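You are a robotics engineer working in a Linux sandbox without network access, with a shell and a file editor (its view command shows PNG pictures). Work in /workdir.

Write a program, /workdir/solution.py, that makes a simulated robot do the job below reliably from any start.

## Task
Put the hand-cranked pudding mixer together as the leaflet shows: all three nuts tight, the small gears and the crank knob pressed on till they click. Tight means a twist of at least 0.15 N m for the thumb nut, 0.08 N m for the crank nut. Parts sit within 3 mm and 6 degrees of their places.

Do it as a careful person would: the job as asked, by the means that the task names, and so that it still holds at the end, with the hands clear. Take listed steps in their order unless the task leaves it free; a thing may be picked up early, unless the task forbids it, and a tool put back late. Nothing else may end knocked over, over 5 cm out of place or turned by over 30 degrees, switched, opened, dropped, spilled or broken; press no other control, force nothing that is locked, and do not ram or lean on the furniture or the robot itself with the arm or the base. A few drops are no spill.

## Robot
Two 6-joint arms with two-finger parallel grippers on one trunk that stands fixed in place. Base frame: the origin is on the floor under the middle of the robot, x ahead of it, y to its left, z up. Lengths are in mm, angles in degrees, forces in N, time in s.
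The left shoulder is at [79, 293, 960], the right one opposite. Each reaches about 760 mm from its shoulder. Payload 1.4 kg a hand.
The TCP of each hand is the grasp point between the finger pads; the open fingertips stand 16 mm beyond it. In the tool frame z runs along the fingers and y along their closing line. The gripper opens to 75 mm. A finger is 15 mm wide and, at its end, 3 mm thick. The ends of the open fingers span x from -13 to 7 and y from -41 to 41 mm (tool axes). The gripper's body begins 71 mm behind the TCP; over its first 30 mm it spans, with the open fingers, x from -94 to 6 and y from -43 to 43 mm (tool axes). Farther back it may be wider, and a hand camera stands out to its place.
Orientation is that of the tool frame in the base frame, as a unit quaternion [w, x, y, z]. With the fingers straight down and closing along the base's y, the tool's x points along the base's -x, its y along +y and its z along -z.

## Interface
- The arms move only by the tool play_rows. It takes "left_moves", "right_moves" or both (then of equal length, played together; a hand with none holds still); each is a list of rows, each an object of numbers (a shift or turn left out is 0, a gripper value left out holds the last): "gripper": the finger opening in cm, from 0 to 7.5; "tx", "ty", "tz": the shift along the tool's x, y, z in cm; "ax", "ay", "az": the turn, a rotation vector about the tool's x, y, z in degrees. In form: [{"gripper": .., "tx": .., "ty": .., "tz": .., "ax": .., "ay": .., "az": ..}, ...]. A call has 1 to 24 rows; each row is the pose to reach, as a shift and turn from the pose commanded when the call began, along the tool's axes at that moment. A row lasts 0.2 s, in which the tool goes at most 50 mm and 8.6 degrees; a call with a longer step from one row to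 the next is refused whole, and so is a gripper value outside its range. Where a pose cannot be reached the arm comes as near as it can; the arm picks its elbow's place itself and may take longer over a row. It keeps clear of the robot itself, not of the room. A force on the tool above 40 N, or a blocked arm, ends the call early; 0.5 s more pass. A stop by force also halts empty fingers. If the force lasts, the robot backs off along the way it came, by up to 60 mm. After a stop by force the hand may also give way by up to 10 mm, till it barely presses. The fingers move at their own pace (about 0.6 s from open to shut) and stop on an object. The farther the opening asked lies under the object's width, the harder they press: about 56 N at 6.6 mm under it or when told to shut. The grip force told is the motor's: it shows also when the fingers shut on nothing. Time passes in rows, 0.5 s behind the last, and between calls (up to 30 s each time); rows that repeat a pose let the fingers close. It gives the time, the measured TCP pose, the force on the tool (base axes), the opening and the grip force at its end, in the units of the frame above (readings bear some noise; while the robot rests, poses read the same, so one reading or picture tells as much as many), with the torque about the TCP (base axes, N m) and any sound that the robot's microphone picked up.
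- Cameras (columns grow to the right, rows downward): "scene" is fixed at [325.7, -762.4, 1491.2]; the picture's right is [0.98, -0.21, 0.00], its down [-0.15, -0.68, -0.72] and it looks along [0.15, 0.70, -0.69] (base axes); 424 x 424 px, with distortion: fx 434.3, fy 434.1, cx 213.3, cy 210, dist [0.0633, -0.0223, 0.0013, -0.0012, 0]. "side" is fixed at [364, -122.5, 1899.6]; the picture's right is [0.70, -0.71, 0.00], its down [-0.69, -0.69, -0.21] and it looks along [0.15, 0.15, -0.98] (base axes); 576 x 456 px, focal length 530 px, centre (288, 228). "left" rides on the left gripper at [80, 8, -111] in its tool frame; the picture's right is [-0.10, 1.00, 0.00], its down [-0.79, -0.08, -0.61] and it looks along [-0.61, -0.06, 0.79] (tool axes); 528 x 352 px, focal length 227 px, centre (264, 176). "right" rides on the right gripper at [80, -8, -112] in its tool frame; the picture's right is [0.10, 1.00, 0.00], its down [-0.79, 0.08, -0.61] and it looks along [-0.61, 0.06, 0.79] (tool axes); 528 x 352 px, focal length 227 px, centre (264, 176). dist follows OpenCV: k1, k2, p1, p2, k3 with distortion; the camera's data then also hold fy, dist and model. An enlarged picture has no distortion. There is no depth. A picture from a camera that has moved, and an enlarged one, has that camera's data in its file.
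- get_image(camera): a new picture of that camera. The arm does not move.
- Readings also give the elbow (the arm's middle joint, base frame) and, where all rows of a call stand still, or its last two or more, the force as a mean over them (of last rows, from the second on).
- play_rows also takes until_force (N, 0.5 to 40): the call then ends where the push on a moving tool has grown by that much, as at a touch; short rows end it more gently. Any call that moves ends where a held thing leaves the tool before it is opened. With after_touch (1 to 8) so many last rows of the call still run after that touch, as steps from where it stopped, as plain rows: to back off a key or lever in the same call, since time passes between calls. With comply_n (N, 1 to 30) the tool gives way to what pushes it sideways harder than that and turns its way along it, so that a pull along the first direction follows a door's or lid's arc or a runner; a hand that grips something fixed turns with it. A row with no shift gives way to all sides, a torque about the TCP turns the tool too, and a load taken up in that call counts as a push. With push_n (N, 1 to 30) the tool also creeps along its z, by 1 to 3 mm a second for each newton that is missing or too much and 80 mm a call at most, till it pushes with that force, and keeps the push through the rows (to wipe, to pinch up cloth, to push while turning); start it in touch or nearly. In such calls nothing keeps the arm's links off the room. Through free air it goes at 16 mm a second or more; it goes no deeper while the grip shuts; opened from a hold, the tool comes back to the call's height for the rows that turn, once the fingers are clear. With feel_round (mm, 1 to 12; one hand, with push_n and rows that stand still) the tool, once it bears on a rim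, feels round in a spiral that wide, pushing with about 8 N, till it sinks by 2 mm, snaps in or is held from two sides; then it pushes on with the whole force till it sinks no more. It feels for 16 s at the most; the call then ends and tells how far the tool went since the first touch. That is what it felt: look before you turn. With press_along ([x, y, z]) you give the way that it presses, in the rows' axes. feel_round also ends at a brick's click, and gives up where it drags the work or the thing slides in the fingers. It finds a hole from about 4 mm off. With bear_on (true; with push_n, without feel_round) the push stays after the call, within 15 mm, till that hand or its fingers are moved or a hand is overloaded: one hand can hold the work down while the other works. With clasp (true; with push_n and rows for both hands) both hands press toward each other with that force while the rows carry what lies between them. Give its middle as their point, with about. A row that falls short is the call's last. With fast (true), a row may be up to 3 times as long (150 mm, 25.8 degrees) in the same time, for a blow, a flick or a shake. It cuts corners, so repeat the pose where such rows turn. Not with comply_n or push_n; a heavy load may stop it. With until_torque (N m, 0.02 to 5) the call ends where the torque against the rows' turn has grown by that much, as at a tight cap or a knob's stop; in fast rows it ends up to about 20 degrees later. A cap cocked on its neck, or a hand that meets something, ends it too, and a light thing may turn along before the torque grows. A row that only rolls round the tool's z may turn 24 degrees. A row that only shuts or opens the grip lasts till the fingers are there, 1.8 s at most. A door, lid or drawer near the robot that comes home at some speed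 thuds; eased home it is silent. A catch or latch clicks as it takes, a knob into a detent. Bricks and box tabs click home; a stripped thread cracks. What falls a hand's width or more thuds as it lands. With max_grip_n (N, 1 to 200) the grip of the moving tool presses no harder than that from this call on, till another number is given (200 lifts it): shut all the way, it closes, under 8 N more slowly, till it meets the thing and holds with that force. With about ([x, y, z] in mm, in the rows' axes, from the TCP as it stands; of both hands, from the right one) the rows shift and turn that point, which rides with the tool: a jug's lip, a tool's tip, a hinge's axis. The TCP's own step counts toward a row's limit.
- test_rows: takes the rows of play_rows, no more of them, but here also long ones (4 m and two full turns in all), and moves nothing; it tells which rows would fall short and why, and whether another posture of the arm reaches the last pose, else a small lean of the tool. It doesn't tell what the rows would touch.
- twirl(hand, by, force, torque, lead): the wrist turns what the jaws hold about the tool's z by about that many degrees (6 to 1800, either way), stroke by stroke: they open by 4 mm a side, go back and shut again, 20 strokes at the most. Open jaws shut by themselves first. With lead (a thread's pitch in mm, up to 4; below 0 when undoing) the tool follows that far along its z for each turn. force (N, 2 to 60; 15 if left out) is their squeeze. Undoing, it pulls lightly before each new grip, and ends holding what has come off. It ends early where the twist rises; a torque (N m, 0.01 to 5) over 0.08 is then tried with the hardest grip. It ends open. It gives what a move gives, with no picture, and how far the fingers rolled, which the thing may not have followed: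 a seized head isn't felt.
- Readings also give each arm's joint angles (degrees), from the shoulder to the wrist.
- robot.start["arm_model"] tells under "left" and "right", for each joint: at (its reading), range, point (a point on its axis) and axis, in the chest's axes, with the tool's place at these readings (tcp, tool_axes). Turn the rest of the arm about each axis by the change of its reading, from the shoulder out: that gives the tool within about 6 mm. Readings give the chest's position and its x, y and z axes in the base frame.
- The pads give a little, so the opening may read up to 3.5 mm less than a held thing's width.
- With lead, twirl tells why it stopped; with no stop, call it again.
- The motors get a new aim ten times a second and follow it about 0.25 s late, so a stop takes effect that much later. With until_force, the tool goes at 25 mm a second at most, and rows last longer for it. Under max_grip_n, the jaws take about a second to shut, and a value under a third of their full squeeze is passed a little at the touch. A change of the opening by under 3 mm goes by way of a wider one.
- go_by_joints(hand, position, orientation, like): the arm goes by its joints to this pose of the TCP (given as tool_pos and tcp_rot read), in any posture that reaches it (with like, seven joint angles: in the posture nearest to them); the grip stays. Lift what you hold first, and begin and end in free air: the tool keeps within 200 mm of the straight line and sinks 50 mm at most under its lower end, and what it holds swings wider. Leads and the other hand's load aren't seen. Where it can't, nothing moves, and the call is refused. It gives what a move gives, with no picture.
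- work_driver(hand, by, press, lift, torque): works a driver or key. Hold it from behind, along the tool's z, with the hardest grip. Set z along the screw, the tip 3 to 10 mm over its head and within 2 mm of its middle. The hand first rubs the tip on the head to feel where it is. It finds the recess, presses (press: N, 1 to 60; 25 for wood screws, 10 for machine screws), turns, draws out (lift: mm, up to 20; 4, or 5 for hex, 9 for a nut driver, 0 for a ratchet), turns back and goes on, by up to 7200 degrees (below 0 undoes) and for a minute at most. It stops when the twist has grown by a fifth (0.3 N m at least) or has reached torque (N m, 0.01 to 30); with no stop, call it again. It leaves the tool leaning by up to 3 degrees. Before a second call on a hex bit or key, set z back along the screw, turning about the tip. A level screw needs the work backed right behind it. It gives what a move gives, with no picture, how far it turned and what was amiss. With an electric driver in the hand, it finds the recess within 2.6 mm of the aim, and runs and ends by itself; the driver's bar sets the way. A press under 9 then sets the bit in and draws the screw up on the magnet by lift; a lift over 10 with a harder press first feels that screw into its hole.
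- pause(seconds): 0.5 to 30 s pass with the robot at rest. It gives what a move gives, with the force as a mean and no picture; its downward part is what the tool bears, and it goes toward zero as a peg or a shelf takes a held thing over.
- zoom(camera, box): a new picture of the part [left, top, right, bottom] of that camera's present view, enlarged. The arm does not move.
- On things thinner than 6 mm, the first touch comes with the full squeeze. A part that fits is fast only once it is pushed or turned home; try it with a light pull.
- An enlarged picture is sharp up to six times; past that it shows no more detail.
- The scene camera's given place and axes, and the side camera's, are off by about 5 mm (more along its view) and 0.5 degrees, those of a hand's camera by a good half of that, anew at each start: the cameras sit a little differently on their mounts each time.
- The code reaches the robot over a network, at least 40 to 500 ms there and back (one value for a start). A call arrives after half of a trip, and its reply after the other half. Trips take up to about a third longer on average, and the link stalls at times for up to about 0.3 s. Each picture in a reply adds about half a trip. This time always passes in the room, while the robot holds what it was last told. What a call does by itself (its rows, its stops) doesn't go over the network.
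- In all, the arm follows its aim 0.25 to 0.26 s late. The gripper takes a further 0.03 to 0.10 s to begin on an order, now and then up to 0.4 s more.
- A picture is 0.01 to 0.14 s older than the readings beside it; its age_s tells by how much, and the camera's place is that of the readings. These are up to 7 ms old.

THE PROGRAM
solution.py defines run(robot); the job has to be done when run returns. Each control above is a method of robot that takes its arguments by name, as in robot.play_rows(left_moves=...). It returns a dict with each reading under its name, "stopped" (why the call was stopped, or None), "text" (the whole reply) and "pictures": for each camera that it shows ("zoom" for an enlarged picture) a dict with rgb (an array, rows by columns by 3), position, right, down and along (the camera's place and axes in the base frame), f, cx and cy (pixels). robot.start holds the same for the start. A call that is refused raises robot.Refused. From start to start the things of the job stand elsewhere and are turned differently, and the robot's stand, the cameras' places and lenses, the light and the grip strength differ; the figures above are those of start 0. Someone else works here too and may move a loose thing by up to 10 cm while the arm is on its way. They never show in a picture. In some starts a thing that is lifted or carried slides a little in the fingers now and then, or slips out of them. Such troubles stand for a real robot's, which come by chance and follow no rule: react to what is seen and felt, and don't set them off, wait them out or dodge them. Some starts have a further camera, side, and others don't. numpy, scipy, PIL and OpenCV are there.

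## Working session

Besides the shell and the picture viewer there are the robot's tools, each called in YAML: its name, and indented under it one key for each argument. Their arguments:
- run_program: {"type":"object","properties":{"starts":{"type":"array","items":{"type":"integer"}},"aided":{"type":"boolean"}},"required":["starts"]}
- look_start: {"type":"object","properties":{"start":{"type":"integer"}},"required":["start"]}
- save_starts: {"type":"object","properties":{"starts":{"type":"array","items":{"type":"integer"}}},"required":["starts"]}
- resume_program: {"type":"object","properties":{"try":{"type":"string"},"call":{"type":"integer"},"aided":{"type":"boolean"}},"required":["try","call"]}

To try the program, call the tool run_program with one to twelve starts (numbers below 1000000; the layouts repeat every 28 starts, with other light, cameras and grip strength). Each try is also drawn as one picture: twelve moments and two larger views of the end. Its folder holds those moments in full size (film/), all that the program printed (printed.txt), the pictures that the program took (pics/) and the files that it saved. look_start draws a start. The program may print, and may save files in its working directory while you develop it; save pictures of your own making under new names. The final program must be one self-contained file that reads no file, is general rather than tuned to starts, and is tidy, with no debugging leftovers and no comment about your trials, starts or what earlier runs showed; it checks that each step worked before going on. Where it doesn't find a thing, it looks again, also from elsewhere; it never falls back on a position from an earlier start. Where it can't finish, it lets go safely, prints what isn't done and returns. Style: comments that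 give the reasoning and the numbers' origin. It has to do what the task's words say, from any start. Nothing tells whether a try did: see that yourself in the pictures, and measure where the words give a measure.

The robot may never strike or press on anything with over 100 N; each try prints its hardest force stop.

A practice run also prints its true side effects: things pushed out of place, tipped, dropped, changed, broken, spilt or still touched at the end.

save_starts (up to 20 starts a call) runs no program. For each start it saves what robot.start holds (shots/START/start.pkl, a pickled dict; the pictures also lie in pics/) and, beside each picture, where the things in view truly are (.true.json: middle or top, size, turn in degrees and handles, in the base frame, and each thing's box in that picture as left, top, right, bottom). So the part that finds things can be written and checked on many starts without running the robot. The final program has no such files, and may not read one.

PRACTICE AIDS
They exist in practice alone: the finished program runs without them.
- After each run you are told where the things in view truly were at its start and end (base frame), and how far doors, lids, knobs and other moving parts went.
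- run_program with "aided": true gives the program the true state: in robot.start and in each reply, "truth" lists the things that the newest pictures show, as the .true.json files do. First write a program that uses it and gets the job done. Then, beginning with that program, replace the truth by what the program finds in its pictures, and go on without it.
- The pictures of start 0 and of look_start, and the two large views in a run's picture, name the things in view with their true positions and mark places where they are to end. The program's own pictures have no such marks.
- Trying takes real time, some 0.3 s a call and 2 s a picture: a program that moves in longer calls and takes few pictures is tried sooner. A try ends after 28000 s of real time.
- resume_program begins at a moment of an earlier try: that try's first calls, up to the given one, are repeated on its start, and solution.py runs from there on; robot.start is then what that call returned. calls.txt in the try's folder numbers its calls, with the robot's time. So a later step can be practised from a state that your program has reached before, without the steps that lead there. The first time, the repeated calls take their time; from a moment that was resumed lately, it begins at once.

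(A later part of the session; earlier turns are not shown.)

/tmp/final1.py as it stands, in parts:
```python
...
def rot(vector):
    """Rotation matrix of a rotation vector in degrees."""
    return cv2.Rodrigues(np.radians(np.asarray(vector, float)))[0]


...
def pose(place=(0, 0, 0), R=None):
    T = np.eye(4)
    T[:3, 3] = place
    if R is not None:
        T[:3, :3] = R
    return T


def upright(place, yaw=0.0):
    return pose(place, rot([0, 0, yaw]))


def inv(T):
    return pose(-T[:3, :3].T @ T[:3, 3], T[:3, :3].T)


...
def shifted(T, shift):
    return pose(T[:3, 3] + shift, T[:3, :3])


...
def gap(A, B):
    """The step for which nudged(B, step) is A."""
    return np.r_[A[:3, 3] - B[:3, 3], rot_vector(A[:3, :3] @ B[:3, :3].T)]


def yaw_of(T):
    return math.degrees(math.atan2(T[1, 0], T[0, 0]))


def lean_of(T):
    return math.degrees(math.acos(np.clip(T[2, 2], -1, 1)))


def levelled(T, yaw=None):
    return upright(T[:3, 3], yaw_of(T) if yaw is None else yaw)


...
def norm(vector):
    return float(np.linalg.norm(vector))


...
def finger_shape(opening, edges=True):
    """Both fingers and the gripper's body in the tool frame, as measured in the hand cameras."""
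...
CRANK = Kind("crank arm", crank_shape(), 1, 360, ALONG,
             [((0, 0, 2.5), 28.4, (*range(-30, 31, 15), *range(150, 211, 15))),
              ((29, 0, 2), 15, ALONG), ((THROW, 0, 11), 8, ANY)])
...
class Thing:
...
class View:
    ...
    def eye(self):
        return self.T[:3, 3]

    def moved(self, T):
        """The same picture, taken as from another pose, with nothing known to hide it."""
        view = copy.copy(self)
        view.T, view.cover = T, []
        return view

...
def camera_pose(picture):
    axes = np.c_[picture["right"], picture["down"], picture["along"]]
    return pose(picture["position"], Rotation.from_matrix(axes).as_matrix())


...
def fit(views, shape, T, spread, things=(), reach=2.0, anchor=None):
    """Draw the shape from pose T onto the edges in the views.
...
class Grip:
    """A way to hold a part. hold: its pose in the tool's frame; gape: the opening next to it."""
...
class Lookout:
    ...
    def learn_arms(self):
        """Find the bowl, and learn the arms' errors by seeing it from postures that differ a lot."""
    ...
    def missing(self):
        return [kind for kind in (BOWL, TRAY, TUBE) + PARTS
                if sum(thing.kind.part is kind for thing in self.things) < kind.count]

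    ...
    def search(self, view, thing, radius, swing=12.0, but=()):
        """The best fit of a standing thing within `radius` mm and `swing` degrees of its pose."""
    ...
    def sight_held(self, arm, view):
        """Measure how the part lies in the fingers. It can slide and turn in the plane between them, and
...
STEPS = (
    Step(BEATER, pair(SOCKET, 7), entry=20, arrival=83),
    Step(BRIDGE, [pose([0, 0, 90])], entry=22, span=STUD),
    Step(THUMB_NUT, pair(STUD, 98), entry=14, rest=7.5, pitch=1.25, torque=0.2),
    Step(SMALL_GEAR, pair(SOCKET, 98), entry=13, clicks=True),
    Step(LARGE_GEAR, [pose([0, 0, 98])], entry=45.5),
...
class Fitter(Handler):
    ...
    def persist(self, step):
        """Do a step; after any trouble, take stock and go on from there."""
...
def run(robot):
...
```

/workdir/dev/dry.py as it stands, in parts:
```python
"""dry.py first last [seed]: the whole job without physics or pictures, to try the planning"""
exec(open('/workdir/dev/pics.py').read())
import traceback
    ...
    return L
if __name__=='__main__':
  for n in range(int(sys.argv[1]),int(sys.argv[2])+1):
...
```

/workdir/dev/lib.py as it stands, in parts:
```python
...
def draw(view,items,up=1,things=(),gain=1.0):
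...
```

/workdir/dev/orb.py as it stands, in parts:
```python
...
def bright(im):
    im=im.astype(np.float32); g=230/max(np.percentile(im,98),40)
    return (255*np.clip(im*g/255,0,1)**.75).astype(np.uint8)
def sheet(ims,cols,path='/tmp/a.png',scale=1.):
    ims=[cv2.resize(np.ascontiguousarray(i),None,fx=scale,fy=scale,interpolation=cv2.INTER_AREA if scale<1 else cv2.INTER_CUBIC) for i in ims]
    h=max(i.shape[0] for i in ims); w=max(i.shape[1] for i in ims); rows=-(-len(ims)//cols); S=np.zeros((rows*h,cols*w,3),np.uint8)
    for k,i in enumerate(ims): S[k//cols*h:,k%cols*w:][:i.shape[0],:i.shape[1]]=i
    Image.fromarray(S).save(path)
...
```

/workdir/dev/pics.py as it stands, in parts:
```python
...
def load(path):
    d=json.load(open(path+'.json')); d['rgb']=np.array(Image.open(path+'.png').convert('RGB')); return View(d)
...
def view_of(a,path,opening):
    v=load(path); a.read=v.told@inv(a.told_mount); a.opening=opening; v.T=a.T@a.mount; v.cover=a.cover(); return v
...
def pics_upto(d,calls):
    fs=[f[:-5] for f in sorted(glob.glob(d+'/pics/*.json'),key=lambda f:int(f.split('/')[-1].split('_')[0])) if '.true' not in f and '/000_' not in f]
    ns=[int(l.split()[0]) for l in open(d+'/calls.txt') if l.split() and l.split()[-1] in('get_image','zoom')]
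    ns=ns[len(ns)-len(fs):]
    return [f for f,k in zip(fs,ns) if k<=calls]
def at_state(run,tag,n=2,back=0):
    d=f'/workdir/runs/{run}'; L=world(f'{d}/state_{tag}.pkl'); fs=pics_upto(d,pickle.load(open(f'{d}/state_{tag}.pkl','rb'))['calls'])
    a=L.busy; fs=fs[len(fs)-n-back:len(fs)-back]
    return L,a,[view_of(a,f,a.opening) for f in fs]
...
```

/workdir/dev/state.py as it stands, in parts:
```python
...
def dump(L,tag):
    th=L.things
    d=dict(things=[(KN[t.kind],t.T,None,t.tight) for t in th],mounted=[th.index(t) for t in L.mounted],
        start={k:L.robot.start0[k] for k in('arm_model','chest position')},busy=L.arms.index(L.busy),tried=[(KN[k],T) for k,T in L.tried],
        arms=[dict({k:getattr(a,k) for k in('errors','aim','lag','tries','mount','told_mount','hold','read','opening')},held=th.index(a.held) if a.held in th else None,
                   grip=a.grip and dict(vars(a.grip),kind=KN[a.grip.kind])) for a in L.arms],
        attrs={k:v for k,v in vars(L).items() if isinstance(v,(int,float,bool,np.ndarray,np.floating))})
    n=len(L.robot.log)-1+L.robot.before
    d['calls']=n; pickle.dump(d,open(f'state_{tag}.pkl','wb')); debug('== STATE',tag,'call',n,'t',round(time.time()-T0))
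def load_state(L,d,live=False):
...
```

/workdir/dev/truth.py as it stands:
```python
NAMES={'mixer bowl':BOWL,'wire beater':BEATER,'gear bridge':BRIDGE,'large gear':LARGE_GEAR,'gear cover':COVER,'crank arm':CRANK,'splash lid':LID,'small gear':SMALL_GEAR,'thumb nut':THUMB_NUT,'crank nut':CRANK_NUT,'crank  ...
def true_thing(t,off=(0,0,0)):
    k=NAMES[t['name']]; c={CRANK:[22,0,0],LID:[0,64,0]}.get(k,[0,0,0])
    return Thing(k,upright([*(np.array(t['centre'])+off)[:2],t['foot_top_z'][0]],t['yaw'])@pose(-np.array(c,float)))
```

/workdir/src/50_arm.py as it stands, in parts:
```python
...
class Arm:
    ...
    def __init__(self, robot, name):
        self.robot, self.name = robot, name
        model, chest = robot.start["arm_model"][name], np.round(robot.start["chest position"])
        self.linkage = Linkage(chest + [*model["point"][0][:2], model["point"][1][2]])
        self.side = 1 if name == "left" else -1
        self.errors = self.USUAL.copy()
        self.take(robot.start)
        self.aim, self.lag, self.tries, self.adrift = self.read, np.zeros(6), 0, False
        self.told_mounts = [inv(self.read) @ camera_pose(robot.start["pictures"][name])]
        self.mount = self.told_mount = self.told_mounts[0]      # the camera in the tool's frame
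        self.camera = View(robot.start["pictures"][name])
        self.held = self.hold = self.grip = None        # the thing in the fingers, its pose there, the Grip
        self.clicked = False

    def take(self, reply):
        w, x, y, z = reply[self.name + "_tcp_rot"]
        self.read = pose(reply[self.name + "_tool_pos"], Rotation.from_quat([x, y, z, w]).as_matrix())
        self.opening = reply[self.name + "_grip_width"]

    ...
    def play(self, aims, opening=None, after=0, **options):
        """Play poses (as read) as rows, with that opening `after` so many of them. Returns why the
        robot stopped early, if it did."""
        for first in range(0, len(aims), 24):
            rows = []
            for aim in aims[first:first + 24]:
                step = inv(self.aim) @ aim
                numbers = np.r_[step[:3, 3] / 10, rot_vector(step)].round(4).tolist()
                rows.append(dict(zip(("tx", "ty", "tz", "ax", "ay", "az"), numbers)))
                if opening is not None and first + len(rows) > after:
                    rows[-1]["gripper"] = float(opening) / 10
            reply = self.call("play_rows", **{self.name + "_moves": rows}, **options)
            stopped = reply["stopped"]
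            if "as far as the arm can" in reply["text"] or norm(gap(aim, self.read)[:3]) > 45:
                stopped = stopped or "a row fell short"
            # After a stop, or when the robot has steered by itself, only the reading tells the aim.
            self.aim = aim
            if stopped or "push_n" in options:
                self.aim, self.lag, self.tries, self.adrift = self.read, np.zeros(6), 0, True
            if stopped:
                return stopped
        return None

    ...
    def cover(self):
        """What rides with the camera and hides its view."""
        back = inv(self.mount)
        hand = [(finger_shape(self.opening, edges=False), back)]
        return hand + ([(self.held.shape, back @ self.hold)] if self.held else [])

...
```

```bash
cd /workdir; cat > dev/replay.py <<'E'
"""replay.py RUN LASTCALL: run the present sources on the recorded pictures of a run"""
exec(open('/workdir/dev/pics.py').read())
class Done(BaseException): pass
class Replay:
    class Refused(Exception): pass
    def __init__(s,run,last=9999):
        s.d=f'/workdir/runs/{run}'; s.start=s.start0=pickle.load(open(f'/workdir/shots/{run.split("start")[1]}/start.pkl','rb')); s.seen=[]; s.truth=None; s.before=0; s.every={}
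        s.calls=[l.split()[-1] for l in open(s.d+'/calls.txt') if l.split()]
        fs=iter(pics_upto(s.d,99999)); s.files=[next(fs) if c in('get_image','zoom') else None for c in s.calls]
        s.i=0; s.last=last; s.log=[0]; s.r=dict(s.start); s.L=None; s.force={}
    def pic(s,i):
        d=json.load(open(s.files[i]+'.json')); d['rgb']=np.array(Image.open(s.files[i]+'.png').convert('RGB')); return d
    def step(s):
        s.i+=1; s.log.append(0)
        if s.i>s.last: raise Done
    def picture(s):
        while not s.files[s.i]: print('   (skip',s.i+1,s.calls[s.i],')'); s.step()
        d=s.pic(s.i); s.step(); return d
    def get_image(s,camera): return {'pictures':{camera:s.picture()}}
    def zoom(s,camera,box): return {'pictures':{'zoom':s.picture()}}
    def put(s,a,T):
        x,y,z,w=Rotation.from_matrix(T[:3,:3]).as_quat(); s.r[a.name+'_tcp_rot']=[w,x,y,z]; s.r[a.name+'_tool_pos']=T[:3,3]
    def reply(s,text=''): return dict(s.r,text=text,stopped=None)
    def pause(s,seconds):
        if s.calls[s.i]=='pause': s.step()
        for a in s.L.arms: s.put(a,a.read)
        return s.reply()
    def play_rows(s,**k):
        if s.calls[s.i]=='play_rows': s.step()
        else: print('   (extra play at',s.i+1,')')
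        a=[a for a in s.L.arms if a.name+'_moves' in k][0]; rows=k[a.name+'_moves']; r=rows[-1]
        T=a.aim@pose([10*r['tx'],10*r['ty'],10*r['tz']],rot([r['ax'],r['ay'],r['az']]))
        if s.files[s.i]:
            P=camera_pose(json.load(open(s.files[s.i]+'.json')))@inv(a.told_mount)
            if norm(gap(P,T)[:3])<40: T=P
            else: print('   (DESYNC at',s.i+1,gap(P,T).round(),')')
        s.put(a,T)
        if 'gripper' in r: s.r[a.name+'_grip_width']=10*r['gripper'] or s.want-1.5
        out=s.reply('heard a snap' if k.get('push_n',0)>=8 else ''); out.update(s.force.get(s.i,{})); return out
class R(Fitter):
    def pick(s,thing,arm,grip): s.robot.want=grip.width; return super().pick(thing,arm,grip)
def dump(L,tag): print('== STATE',tag,L.robot.i)
def replay(run,last,force={}):
    r=Replay(run,last); r.want=4; r.force=force; L=r.L=R(r)
    try:
        L.learn_arms()
        for step in STEPS: L.persist(step)
    except Done: pass
    return L
def show(L):
    for t in L.things: print('  ',t.kind.name,t.T[:3,3].round(),round(yaw_of(t.T)),round(lean_of(t.T)))
if __name__=='__main__':
    L=replay(sys.argv[1],int(sys.argv[2])); show(L); print([k.name for k in L.missing()])
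E
(OMP_NUM_THREADS=1 timeout 500 python3 dev/replay.py 044_start26 122 > /tmp/r26.txt 2>&1 &
OMP_NUM_THREADS=1 timeout 500 python3 dev/replay.py 044_start27 122 > /tmp/r27.txt 2>&1; wait); cut -c1-200 /tmp/r26.txt | grep -v ^cal;  cut -c1-200 /tmp/r27.txt | grep -v ^cal; python3 - <<'E'
import json,glob
for n in (26,27):
  for f in glob.glob(f'/workdir/shots/{n}/pics/*scene.true.json'):
    d=json.load(open(f))
    for t in d if isinstance(d,list) else d['things']:
        if 'tray' in t['name'] or 'bowl' in t['name'] or 'bridge' in t['name']: print(n,t['name'],t['centre'],t['yaw'],t['size'])
E
```

```text
   (DESYNC at 3 [635. 936. 623.   2.  74.  75.] )
mount [ 3.96  0.39  0.82  0.33 -0.05  0.18]
mount [ 4.01  0.65  0.72  0.39 -0.06  0.27]
[-0.   -0.    1.89 -0.06 -0.68 -0.    0.    0.06  0.12 -3.18  0.43  0.83  0.    0.03  0.03  0.22  0.76 -0.   -0.18 -0.06 -0.  ] [593.2 101.  720. ]
mount [-6.01 -5.34  3.66 -0.    0.23 -0.25]
mount [-5.84 -5.04  3.43  0.08  0.2  -0.14]
[ 7.61 -0.85  0.42 -0.05 -0.72 -0.   -0.32  0.5   0.04 -0.19  1.12  2.87  0.    0.02  0.02  0.29  0.76  0.    0.09  0.01 -0.  ] [585.7 102.4 720. ]
  seen tray 0.67 [527. 439. 720.] 99 
  seen tray 0.63 [ 504. -191.  720.] 90 
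  seen splash lid 0.76 [450. 459. 724.] -81 
  seen cover 0.76 [ 466. -168.  724.] 161 
  seen bridge 0.73 [421. 421. 724.] 99 
  seen splash lid 0.73 [546. 475. 724.] -81 
  seen beater 0.78 [ 603. -104.  724.] 5 
  seen thumb nut 0.76 [412.  74. 720.] 6 
  seen thumb nut 0.73 [ 454. -299.  724.] -3 
  seen beater 0.73 [ 342. -108.  720.] 27 
  seen crank nut 0.71 [449. 122. 720.] 1 
  seen holder tube 0.7 [ 594. -183.  724.] 0 
  seen crank knob 0.67 [449. 231. 720.] 0 
  seen holder tube 0.66 [ 595. -276.  724.] 0 
  seen small gear 0.65 [431. -85. 724.] -9 
  seen crank arm 0.61 [ 320. -277.  720.] 82 
  seen large gear 0.59 [ 702. -281.  720.] 27 
  seen small gear 0.57 [335.   6. 720.] -1 
EDGE 0 0 2.18 305.62181394895293 0.21
EDGE 0 1 1.53 -335.46123892054976 1.49
EDGE 1 1 2.02 692.828377776528 1.16
== STATE surveyed 115
WORKPLACE 4.4 [586. 102. 720.] [416.  72. 720.] 61 ['thumb nut', 'crank nut', 'small gear']
ASIDE small gear [335.   6. 720.] left 0 0 0.5 [360. 220. 720.] 14
look small gear 0.65 [-0.22 -0.96 -0.12 -0.25  0.48 -0.32]
down [ 1.02 -0.41  1.17 -0.03  0.13 -0.09]
look small gear 0.68 [ 0.2  -0.01  0.17 -0.18  0.36  0.06]
   bowl [586. 102. 720.] 91 0
   tray [527. 439. 720.] 99 0
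   tray [ 504. -191.  720.] 90 0
   splash lid [450. 459. 724.] -81 0
   cover [ 466. -168.  724.] 161 0
   bridge [421. 421. 724.] 99 0
   splash lid [546. 475. 724.] -81 0
   beater [ 603. -104.  724.] 5 0
   thumb nut [412.  74. 720.] 6 0
   thumb nut [ 454. -299.  724.] -3 0
   beater [ 342. -108.  720.] 27 0
   crank nut [449. 122. 720.] 1 0
   holder tube [ 594. -183.  724.] 0 0
   crank knob [449. 231. 720.] 0 0
   holder tube [ 595. -276.  724.] 0 0
   small gear [431. -85. 724.] -9 0
   crank arm [ 320. -277.  720.] 82 0
   large gear [ 702. -281.  720.] 27 0
   small gear [335.   5. 720.] -2 0
[]
   (DESYNC at 3 [-242. 1449.  680.  -70.   90.  125.] )
mount [ 3.62 -0.21 -3.6   0.04  0.21  0.11]
mount [ 3.53  0.33 -3.94  0.19  0.3   0.24]
[ 0.    0.   -0.96 -0.12 -0.63  0.    0.01 -0.03  0.39  2.17 -0.42  1.35  0.    0.03  0.05  0.2   0.87 -0.   -0.35 -0.05 -0.  ] [536.8 143.9 720. ]
mount [ 3.3   0.9  -1.85 -0.04  0.13 -0.16]
mount [ 3.35  1.55 -1.74  0.14  0.12  0.01]
[-6.64 -1.74  0.61 -0.11 -1.29  0.    0.33  0.55  0.18 -1.09  0.02  0.95  0.    0.03  0.02  0.28  0.71 -0.    0.08 -0.06  0.  ] [543.2 144.8 720. ]
  seen tray 0.66 [488. 473. 720.] 79 
  seen tray 0.65 [ 445. -149.  720.] 91 
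  seen splash lid 0.8 [421. 519. 724.] -101 
  seen splash lid 0.76 [518. 499. 724.] -101 
  seen bridge 0.75 [382. 494. 724.] 79 
  seen cover 0.75 [483. -87. 724.] 47 
  seen crank knob 0.75 [341. 229. 720.] 0 
  seen beater 0.74 [ 601. -101.  720.] 75 
  seen holder tube 0.7 [ 534. -137.  724.] 0 
  seen crank nut 0.68 [278. 372. 720.] 6 
  seen beater 0.68 [ 339. -107.  724.] 42 
  seen large gear 0.67 [402. 190. 720.] 16 
  seen crank arm 0.62 [ 449. -383.  720.] 63 
  seen thumb nut 0.61 [ 319. -181.  724.] 9 
  seen small gear 0.61 [359.  94. 720.] 16 
  seen holder tube 0.59 [ 533. -229.  724.] 0 
  seen thumb nut 0.57 [ 334. -359.  720.] 4 
  seen small gear 0.56 [332. 176. 720.] -8 
EDGE 0 0 0.84 244.07936806390978 0.22
EDGE 0 1 0.99 -453.40632821629373 0.37
EDGE 1 1 1.75 740.2249419840538 1.08
== STATE surveyed 115
WORKPLACE 3.5 [543. 145. 720.] [393.  85. 720.] 90 ['large gear', 'small gear', 'small gear']
ASIDE small gear [332. 176. 720.] left 0 0 0.8 [400. 280. 720.] 37
look small gear 0.64 [-1.54  0.45 -0.35  0.18  0.1  -0.13]
down [ 0.45 -0.6   0.31  0.17  0.28 -0.26]
look small gear 0.64 [-0.1  -0.42  0.2   0.28 -0.05 -0.  ]
   bowl [543. 145. 720.] 90 0
   tray [488. 473. 720.] 79 0
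   tray [ 445. -149.  720.] 91 0
   splash lid [421. 519. 724.] -101 0
   splash lid [518. 499. 724.] -101 0
   bridge [382. 494. 724.] 79 0
   cover [483. -87. 724.] 47 0
   crank knob [341. 229. 720.] 0 0
   beater [ 601. -101.  720.] 75 0
   holder tube [ 534. -137.  724.] 0 0
   crank nut [278. 372. 720.] 6 0
   beater [ 339. -107.  724.] 42 0
   large gear [402. 190. 720.] 16 0
   crank arm [ 449. -383.  720.] 63 0
   thumb nut [ 319. -181.  724.] 9 0
   small gear [359.  94. 720.] 16 0
   holder tube [ 533. -229.  724.] 0 0
   thumb nut [ 334. -359.  720.] 4 0
   small gear [330. 176. 720.] -8 0
[]
26 mixer bowl [579.0, 99.0, 776.0] -90.0 [252.0, 191.0, 112.0]
26 gear bridge [417.0, 418.0, 751.0] -81.0 [252.0, 56.0, 54.0]
26 grey gear tray [498.0, -196.0, 732.0] -90.0 [275.0, 300.0, 24.0]
27 mixer bowl [548.0, 144.0, 776.0] -90.0 [252.0, 191.0, 112.0]
27 gear bridge [386.0, 494.0, 751.0] -101.0 [252.0, 56.0, 54.0]
27 grey gear tray [448.0, -146.0, 732.0] -90.0 [275.0, 300.0, 24.0]
```

```bash
cd /workdir; (OMP_NUM_THREADS=1 timeout 500 python3 dev/replay.py 044_start26 170 > /tmp/r26.txt 2>&1 &
OMP_NUM_THREADS=1 timeout 500 python3 dev/replay.py 044_start27 170 > /tmp/r27.txt 2>&1; wait); for s in 26 27; do sed -n '/WORKPLACE/,$p' /tmp/r$s.txt | cut -c1-200 | grep -v "^   [a-z]"; done; python3 - <<'E'
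import json,glob
for n in (26,27):
  for f in glob.glob(f'/workdir/shots/{n}/pics/*.true.json'):
    d=json.load(open(f))
    for t in d if isinstance(d,list) else d['things']:
        if 'lid tray' in t['name']: print(n,t['name'],t['centre'],t['yaw'],t['size'])
E
```

```text
WORKPLACE 4.4 [586. 102. 720.] [416.  72. 720.] 61 ['thumb nut', 'crank nut', 'small gear']
ASIDE small gear [335.   6. 720.] left 0 0 0.5 [360. 220. 720.] 14
look small gear 0.65 [-0.22 -0.96 -0.12 -0.25  0.48 -0.32]
down [ 1.02 -0.41  1.17 -0.03  0.13 -0.09]
look small gear 0.68 [ 0.2  -0.01  0.17 -0.18  0.36  0.06]
shut [ 0.63 -0.41 -1.4   0.   -0.08  0.07] 21.5 0.2
held 0.62 [-0.37 -0.1   1.13  0.31  0.41 -0.18] 21.5
put [ 0.09 -0.01 -1.99 -0.   -0.02 -0.  ] [1.4 0.2 1. ]
look small gear 0.67 [ 0.33  1.29  0.07  0.1   0.26 -0.08]
ASIDE thumb nut [412.  74. 720.] left 10 0 1.6 [480. 300. 724.] 66
look thumb nut 0.67 [ 0.66 -0.94  0.15 -0.05 -0.07 -0.5 ]
down [ 3.06 -0.16  0.99  0.05 -0.05 -0.04]
look thumb nut 0.67 [ 0.29  0.87  0.08 -0.12  0.25  0.08]
down [-1.32 -0.92 -0.91 -0.12 -0.03  0.08]
shut [-1.32 -0.92 -0.91 -0.12 -0.03  0.08] 26.5 0.2
   (skip 142 play_rows )
held 0.58 [-0.34 -0.06 -0.67  0.1   0.1  -0.05] 26.5
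put [ 0.09  0.01 -1.98  0.   -0.02  0.  ] [1.4 0.2 1. ]
look thumb nut 0.25 [ -0.55   8.56   0.85   0.08  -0.4  -12.78]
Trying again: the thumb nut did not stay where it was put down.
TROUBLE the thumb nut did not stay where it was put down
== STATE trouble1 150
mixer 12 0.75 [-0.05  0.57  0.54  0.03 -0.06  0.08] 720.5 True
examine thumb nut [481. 303. 729.] 0.64
EXAMINED thumb nut 36 0.64 None
== STATE surveyed 168
WORKPLACE 2.7 [586. 103. 721.] [416.  73. 721.] 61 ['crank nut']
ASIDE crank nut [449. 122. 720.] left 38 0 4.8 [340. 620. 720.] 61
[]
WORKPLACE 3.5 [543. 145. 720.] [393.  85. 720.] 90 ['large gear', 'small gear', 'small gear']
ASIDE small gear [332. 176. 720.] left 0 0 0.8 [400. 280. 720.] 37
look small gear 0.64 [-1.54  0.45 -0.35  0.18  0.1  -0.13]
down [ 0.45 -0.6   0.31  0.17  0.28 -0.26]
look small gear 0.64 [-0.1  -0.42  0.2   0.28 -0.05 -0.  ]
shut [ 0.5   0.48 -0.56  0.05  0.07  0.07] 21.5 0.1
held 0.52 [-0.5  -0.01  1.11 -0.26 -0.12 -0.23] 21.5
put [-0.14 -0.01 -2.02 -0.    0.03 -0.  ] [ 0.3 -0.9  0.1]
look small gear 0.69 [ 0.94 -0.31  0.09 -0.04  0.22 -0.22]
ASIDE small gear [359.  94. 720.] left 0 0 0.8 [440. 380. 724.] 76
look small gear 0.6 [-1.22  0.51 -0.21  0.04  0.01 -0.14]
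down [-0.72  0.13  0.99  0.15  0.26 -0.06]
look small gear 0.6 [-0.37 -0.25  0.06  0.03 -0.15 -0.08]
shut [ 0.49  0.11 -0.6   0.09  0.06 -0.02] 21.5 0.1
held 0.59 [-0.93  0.02  1.65 -0.57  0.18 -0.34] 21.5
put [-0.13 -0.04 -2.03 -0.01  0.03 -0.  ] [ 0.3 -0.9  0.1]
   (DESYNC at 149 [-41. -20.  -3.   1.   0. -30.] )
look small gear 0.06 [-10.32  -7.46   0.19  -0.01  -0.03  -2.31]
Trying again: the small gear did not stay where it was put down.
TROUBLE the small gear did not stay where it was put down
== STATE trouble1 149
mixer 12 0.75 [ 0.33  0.2  -0.24  0.13 -0.1  -0.  ] 719.8 True
   (DESYNC at 156 [-43. -20.   1.  -0.   0.  -2.] )
   (DESYNC at 159 [-40. -21.   1.   0.  -0.  -1.] )
   (DESYNC at 162 [-40. -20.   1.  -0.  -0.  -1.] )
examine small gear [399. 359. 730.] 0.67
EXAMINED small gear 21 0.67 None
== STATE surveyed 167
WORKPLACE 2.0 [544. 145. 720.] [394.  85. 720.] 90 ['large gear']
ASIDE large gear [402. 190. 720.] left 0 0 2.8 [280. 520. 720.] -179
[]
```

```bash
cd /workdir; (OMP_NUM_THREADS=1 timeout 560 python3 dev/replay.py 044_start25 770 > /tmp/r25.txt 2>&1 &
OMP_NUM_THREADS=1 timeout 560 python3 dev/replay.py 044_start20 446 > /tmp/r20.txt 2>&1; wait); grep -c DESYNC /tmp/r25.txt /tmp/r20.txt; cut -c1-160 /tmp/r25.txt | grep -v "^   [a-z]" | tail -42;  cut -c1-160 /tmp/r20.txt | grep -v "^   [a-z]" | tail -22
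```

```text
/tmp/r25.txt:9
/tmp/r20.txt:22
TROUBLE the left arm has no clear way to [373.  90. 951.]
== STATE trouble4 434
   (extra play at 435 )
Trying again: the left arm has no clear way to [373.  90. 951.].
TROUBLE the left arm has no clear way to [373.  90. 951.]
== STATE trouble5 434
   (extra play at 435 )
Trying again: the left arm has no clear way to [373.  90. 951.].
TROUBLE the left arm has no clear way to [373.  90. 951.]
== STATE trouble6 434
   (extra play at 435 )
Trying again: the left arm has no clear way to [373.  90. 951.].
TROUBLE the left arm has no clear way to [373.  90. 951.]
== STATE trouble7 434
   (extra play at 435 )
Trying again: the left arm has no clear way to [373.  90. 951.].
TROUBLE the left arm has no clear way to [373.  90. 951.]
== STATE trouble8 434
   (extra play at 435 )
Trying again: the left arm has no clear way to [373.  90. 951.].
TROUBLE the left arm has no clear way to [373.  90. 951.]
== STATE trouble9 434
   (extra play at 435 )
Trying again: the left arm has no clear way to [373.  90. 951.].
TROUBLE the left arm has no clear way to [373.  90. 951.]
== STATE trouble10 434
   (extra play at 435 )
Trying again: the left arm has no clear way to [373.  90. 951.].
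TROUBLE the left arm has no clear way to [373.  90. 951.]
== STATE trouble11 434
   (extra play at 435 )
Trying again: the left arm has no clear way to [373.  90. 951.].
TROUBLE the left arm has no clear way to [373.  90. 951.]
== STATE trouble12 434
Traceback (most recent call last):
  File "/workdir/dev/replay.py", line 53, in <module>
    L=replay(sys.argv[1],int(sys.argv[2])); show(L); print([k.name for k in L.missing()])
  File "/workdir/dev/replay.py", line 47, in replay
    for step in STEPS: L.persist(step)
                       ~~~~~~~~~^^^^^^
  File "src", line 2930, in persist
Trouble: it went wrong too often
   (extra play at 276 )
   (extra play at 276 )
   (DESYNC at 276 [  21.   37. -131.  -10.  -28.    0.] )
mixer 12 0.54 [-0.11  0.05  0.01  0.05 -0.04  0.  ] 720.1 False
Trying again: no hand can take the crank knob.
TROUBLE no hand can take the crank knob
== STATE trouble11 276
   (extra play at 278 )
   (extra play at 278 )
   (DESYNC at 278 [  21.   38. -138.  -10.  -28.    0.] )
mixer 12 0.6 [ 0.01  0.26 -0.97 -0.05  0.18  0.08] 719.1 True
Trying again: no hand can take the crank knob.
TROUBLE no hand can take the crank knob
== STATE trouble12 278
Traceback (most recent call last):
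  File "/workdir/dev/replay.py", line 53, in <module>
    L=replay(sys.argv[1],int(sys.argv[2])); show(L); print([k.name for k in L.missing()])
  File "/workdir/dev/replay.py", line 47, in replay
    for step in STEPS: L.persist(step)
                       ~~~~~~~~~^^^^^^
  File "src", line 2930, in persist
Trouble: it went wrong too often
```

```bash
cd /workdir; cat > /tmp/v1.py <<'E'
exec(open('/workdir/dev/pics.py').read())
ims=[]
d=f'/workdir/runs/044_start25'
for c in (726,727,731,734,738,746,751,754,758,764,766,769):
    f=pics_upto(d,c+1)[-1]
    im=np.array(Image.open(f+'.png').convert('RGB')); print(c,f, im.shape)
    ims.append(cv2.resize(bright(im),(450,int(450*im.shape[0]/im.shape[1]))))
sheet(ims,4)
E
OMP_NUM_THREADS=1 timeout 200 python3 /tmp/v1.py; sed -n 725,772p runs/044_start25/calls.txt | awk '{printf "%s:%s  ", $1,$4} END{print ""}'
```

```text
726 /workdir/runs/044_start25/pics/784_zoom (352, 528, 3)
727 /workdir/runs/044_start25/pics/785_zoom (352, 528, 3)
731 /workdir/runs/044_start25/pics/789_zoom (352, 528, 3)
734 /workdir/runs/044_start25/pics/792_zoom (352, 528, 3)
738 /workdir/runs/044_start25/pics/796_zoom (352, 528, 3)
746 /workdir/runs/044_start25/pics/804_zoom (352, 528, 3)
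751 /workdir/runs/044_start25/pics/809_zoom (352, 528, 3)
754 /workdir/runs/044_start25/pics/812_zoom (352, 528, 3)
758 /workdir/runs/044_start25/pics/817_zoom (352, 528, 3)
764 /workdir/runs/044_start25/pics/823_zoom (352, 528, 3)
766 /workdir/runs/044_start25/pics/823_zoom (352, 528, 3)
769 /workdir/runs/044_start25/pics/826_zoom (352, 528, 3)
725:play_rows  726:play_rows  727:zoom  728:zoom  729:play_rows  730:play_rows  731:play_rows  732:zoom  733:play_rows  734:play_rows  735:zoom  736:play_rows  737:play_rows  738:play_rows  739:zoom  740:play_rows  741:play_rows  742:play_rows  743:play_rows  744:play_rows  745:play_rows  746:play_rows  747:zoom  748:play_rows  749:play_rows  750:play_rows  751:play_rows  752:zoom  753:play_rows  754:play_rows  755:zoom  756:play_rows  757:play_rows  758:play_rows  759:zoom  760:play_rows  761:play_rows  762:play_rows  763:play_rows  764:get_image  765:zoom  766:pause  767:play_rows  768:zoom  769:play_rows  770:play_rows  771:play_rows  772:play_rows  
```

View /tmp/a.png

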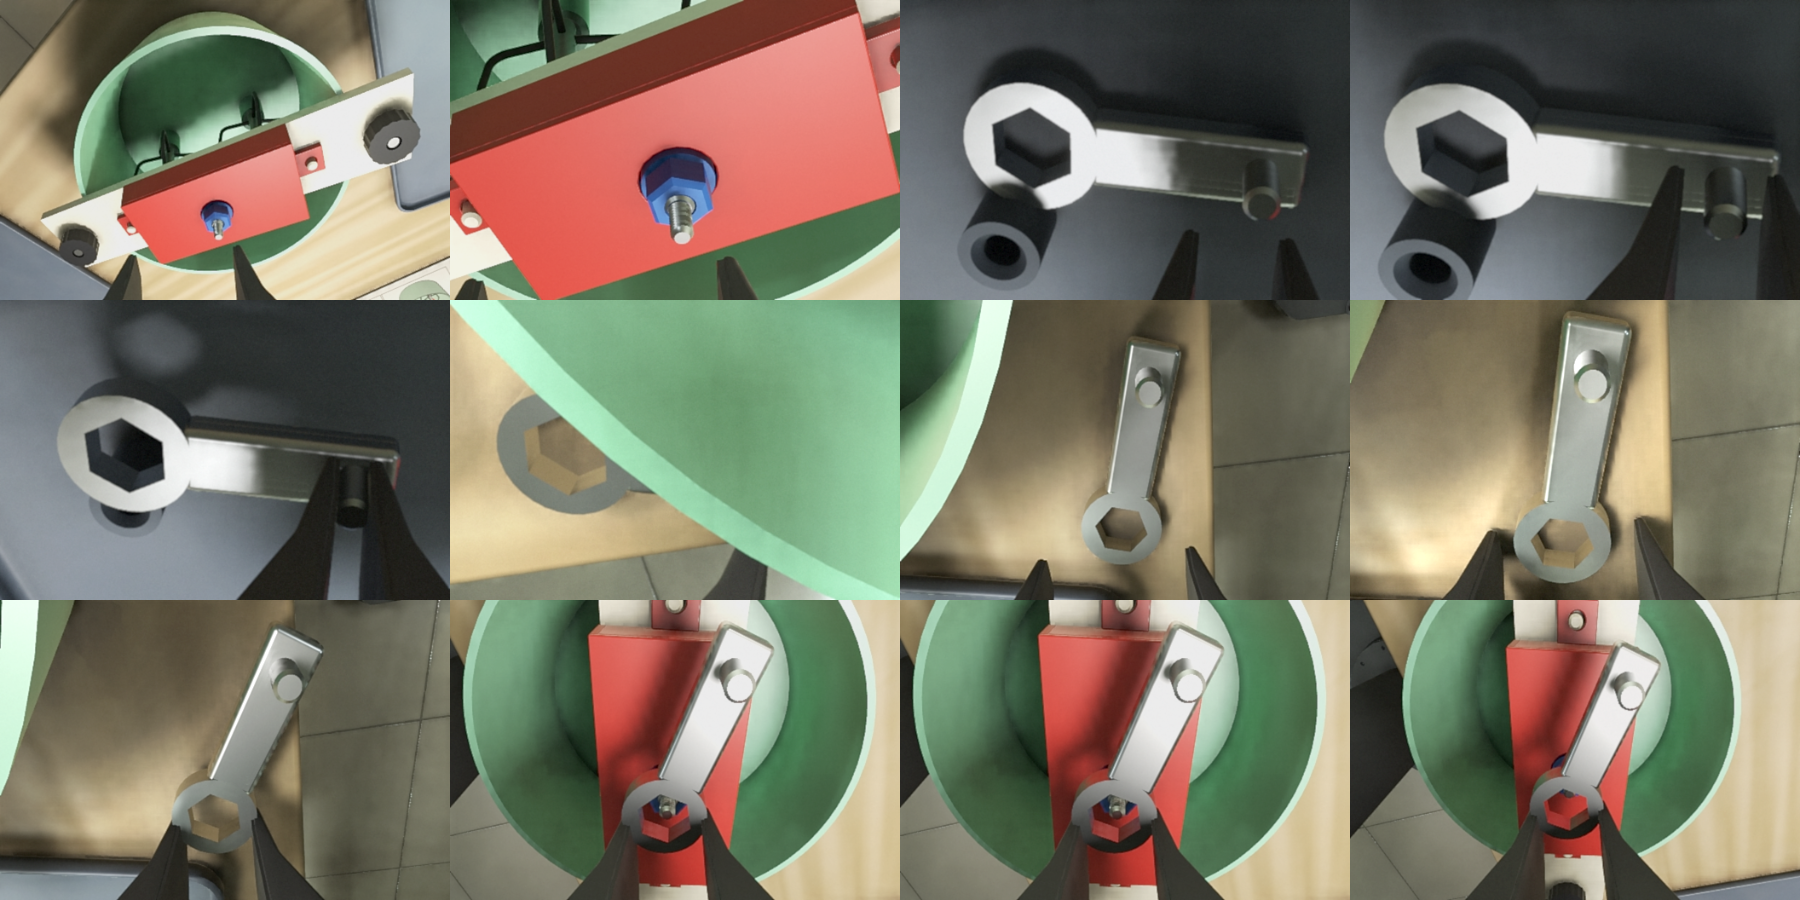

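```bash
cd /workdir; cat > /tmp/v2.py <<'E'
__name__='x'
exec(open('/workdir/dev/replay.py').read())
if not os.path.exists('/tmp/m25.pkl'):
    _d=debug; debug=lambda *a:None
    L=replay('044_start25',56); pickle.dump([(a.mount,a.told_mount,a.errors) for a in L.arms],open('/tmp/m25.pkl','wb')); debug=_d
M=pickle.load(open('/tmp/m25.pkl','rb'))
d='/workdir/runs/044_start25/pics/'
L=R(Replay('044_start25'))
for a,m in zip(L.arms,M): a.mount,a.told_mount,a.errors=m
print(glob.glob(d+'822*'))
a=L.arms[0] if glob.glob(d+'822_left*') else L.arms[1]
ims=[]
v=view_of(a,d+'812_zoom',42.4); best=None
th=Thing(CRANK,np.eye(4)); a.grip=Grip(CRANK,0,0,0)
c=[]
for turn in (0,180):
  for tilt in(0,10,20):
    g=Grip(CRANK,0,turn,tilt); th.T=levelled(a.T@g.hold); th.T[2,3]=720; f=L.search(v,th,12,20); c.append((f.score,f.T))
s,T=max(c,key=lambda p:p[0]); H=inv(a.T)@T; print(s,H[:3,3],Rotation.from_matrix(H[:3,:3]).as_euler('zyx',degrees=True))
ims.append(draw(v,[(CRANK.shape,T)]))
a.hold=shifted(H,[0,-H[1,3],0]); H0=a.hold; a.held=th
for f in('817_zoom','823_zoom','826_zoom'):
    a.held=None; v=view_of(a,d+f,27); a.held=th; v.cover=v.cover[:1]
    L.sight_held(a,v); print(gap(a.hold,H0)); ims.append(draw(v,[(CRANK.shape,a.T@a.hold)]))
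    vv=v.moved(a.mount); bl=[(finger_shape(28.6,edges=False),np.eye(4))]
    fs=[fit([vv],CRANK.shape,pose([0,0,10])@pose(R=rot([0,t,0]))@pose([0,0,-10])@H0@upright([0,0,0],sp),[3,1,3,4,4,4],bl,3) for sp in range(-30,31,6) for t in range(-18,19,6)]
    b=max(fs,key=lambda f:f.score); print('wide',b.score,gap(b.T,H0)); ims.append(draw(v,[(CRANK.shape,a.T@b.T)]))
sheet(ims,4,scale=.85)
E
OMP_NUM_THREADS=1 timeout 400 python3 /tmp/v2.py
```

```text
   (DESYNC at 3 [ 647. 1032.  880.   -2.   74.   81.] )
['/workdir/runs/044_start25/pics/822_left.png', '/workdir/runs/044_start25/pics/822_left.json']
0.6665117557806911 [ 2.83 -0.55 17.3 ] [-15.47   0.85 178.89]
held 0.61 [ 3.29 -0.24  0.57  0.81 -0.89 14.23] 27
[ 3.29 -0.24  0.57  0.81 -0.89 14.23]
wide 0.47831380862063305 [ 1.57  0.19  2.55 -3.14 -4.29 14.32]
held 0.71 [ 0.83  0.19 -1.12 -0.66  0.99 -0.31] 27
[ 4.12 -0.06 -0.55  0.27  0.17 13.91]
wide 0.7064351292714288 [ 4.15 -0.06 -0.58  0.32  0.25 13.91]
held 0.72 [ 1.06  0.08 -1.43  0.44  1.8  -0.46] 27
[ 5.18  0.02 -1.99  0.93  1.91 13.44]
wide 0.7288831717155576 [ 5.1   0.   -1.88  0.92  1.79 13.45]
```

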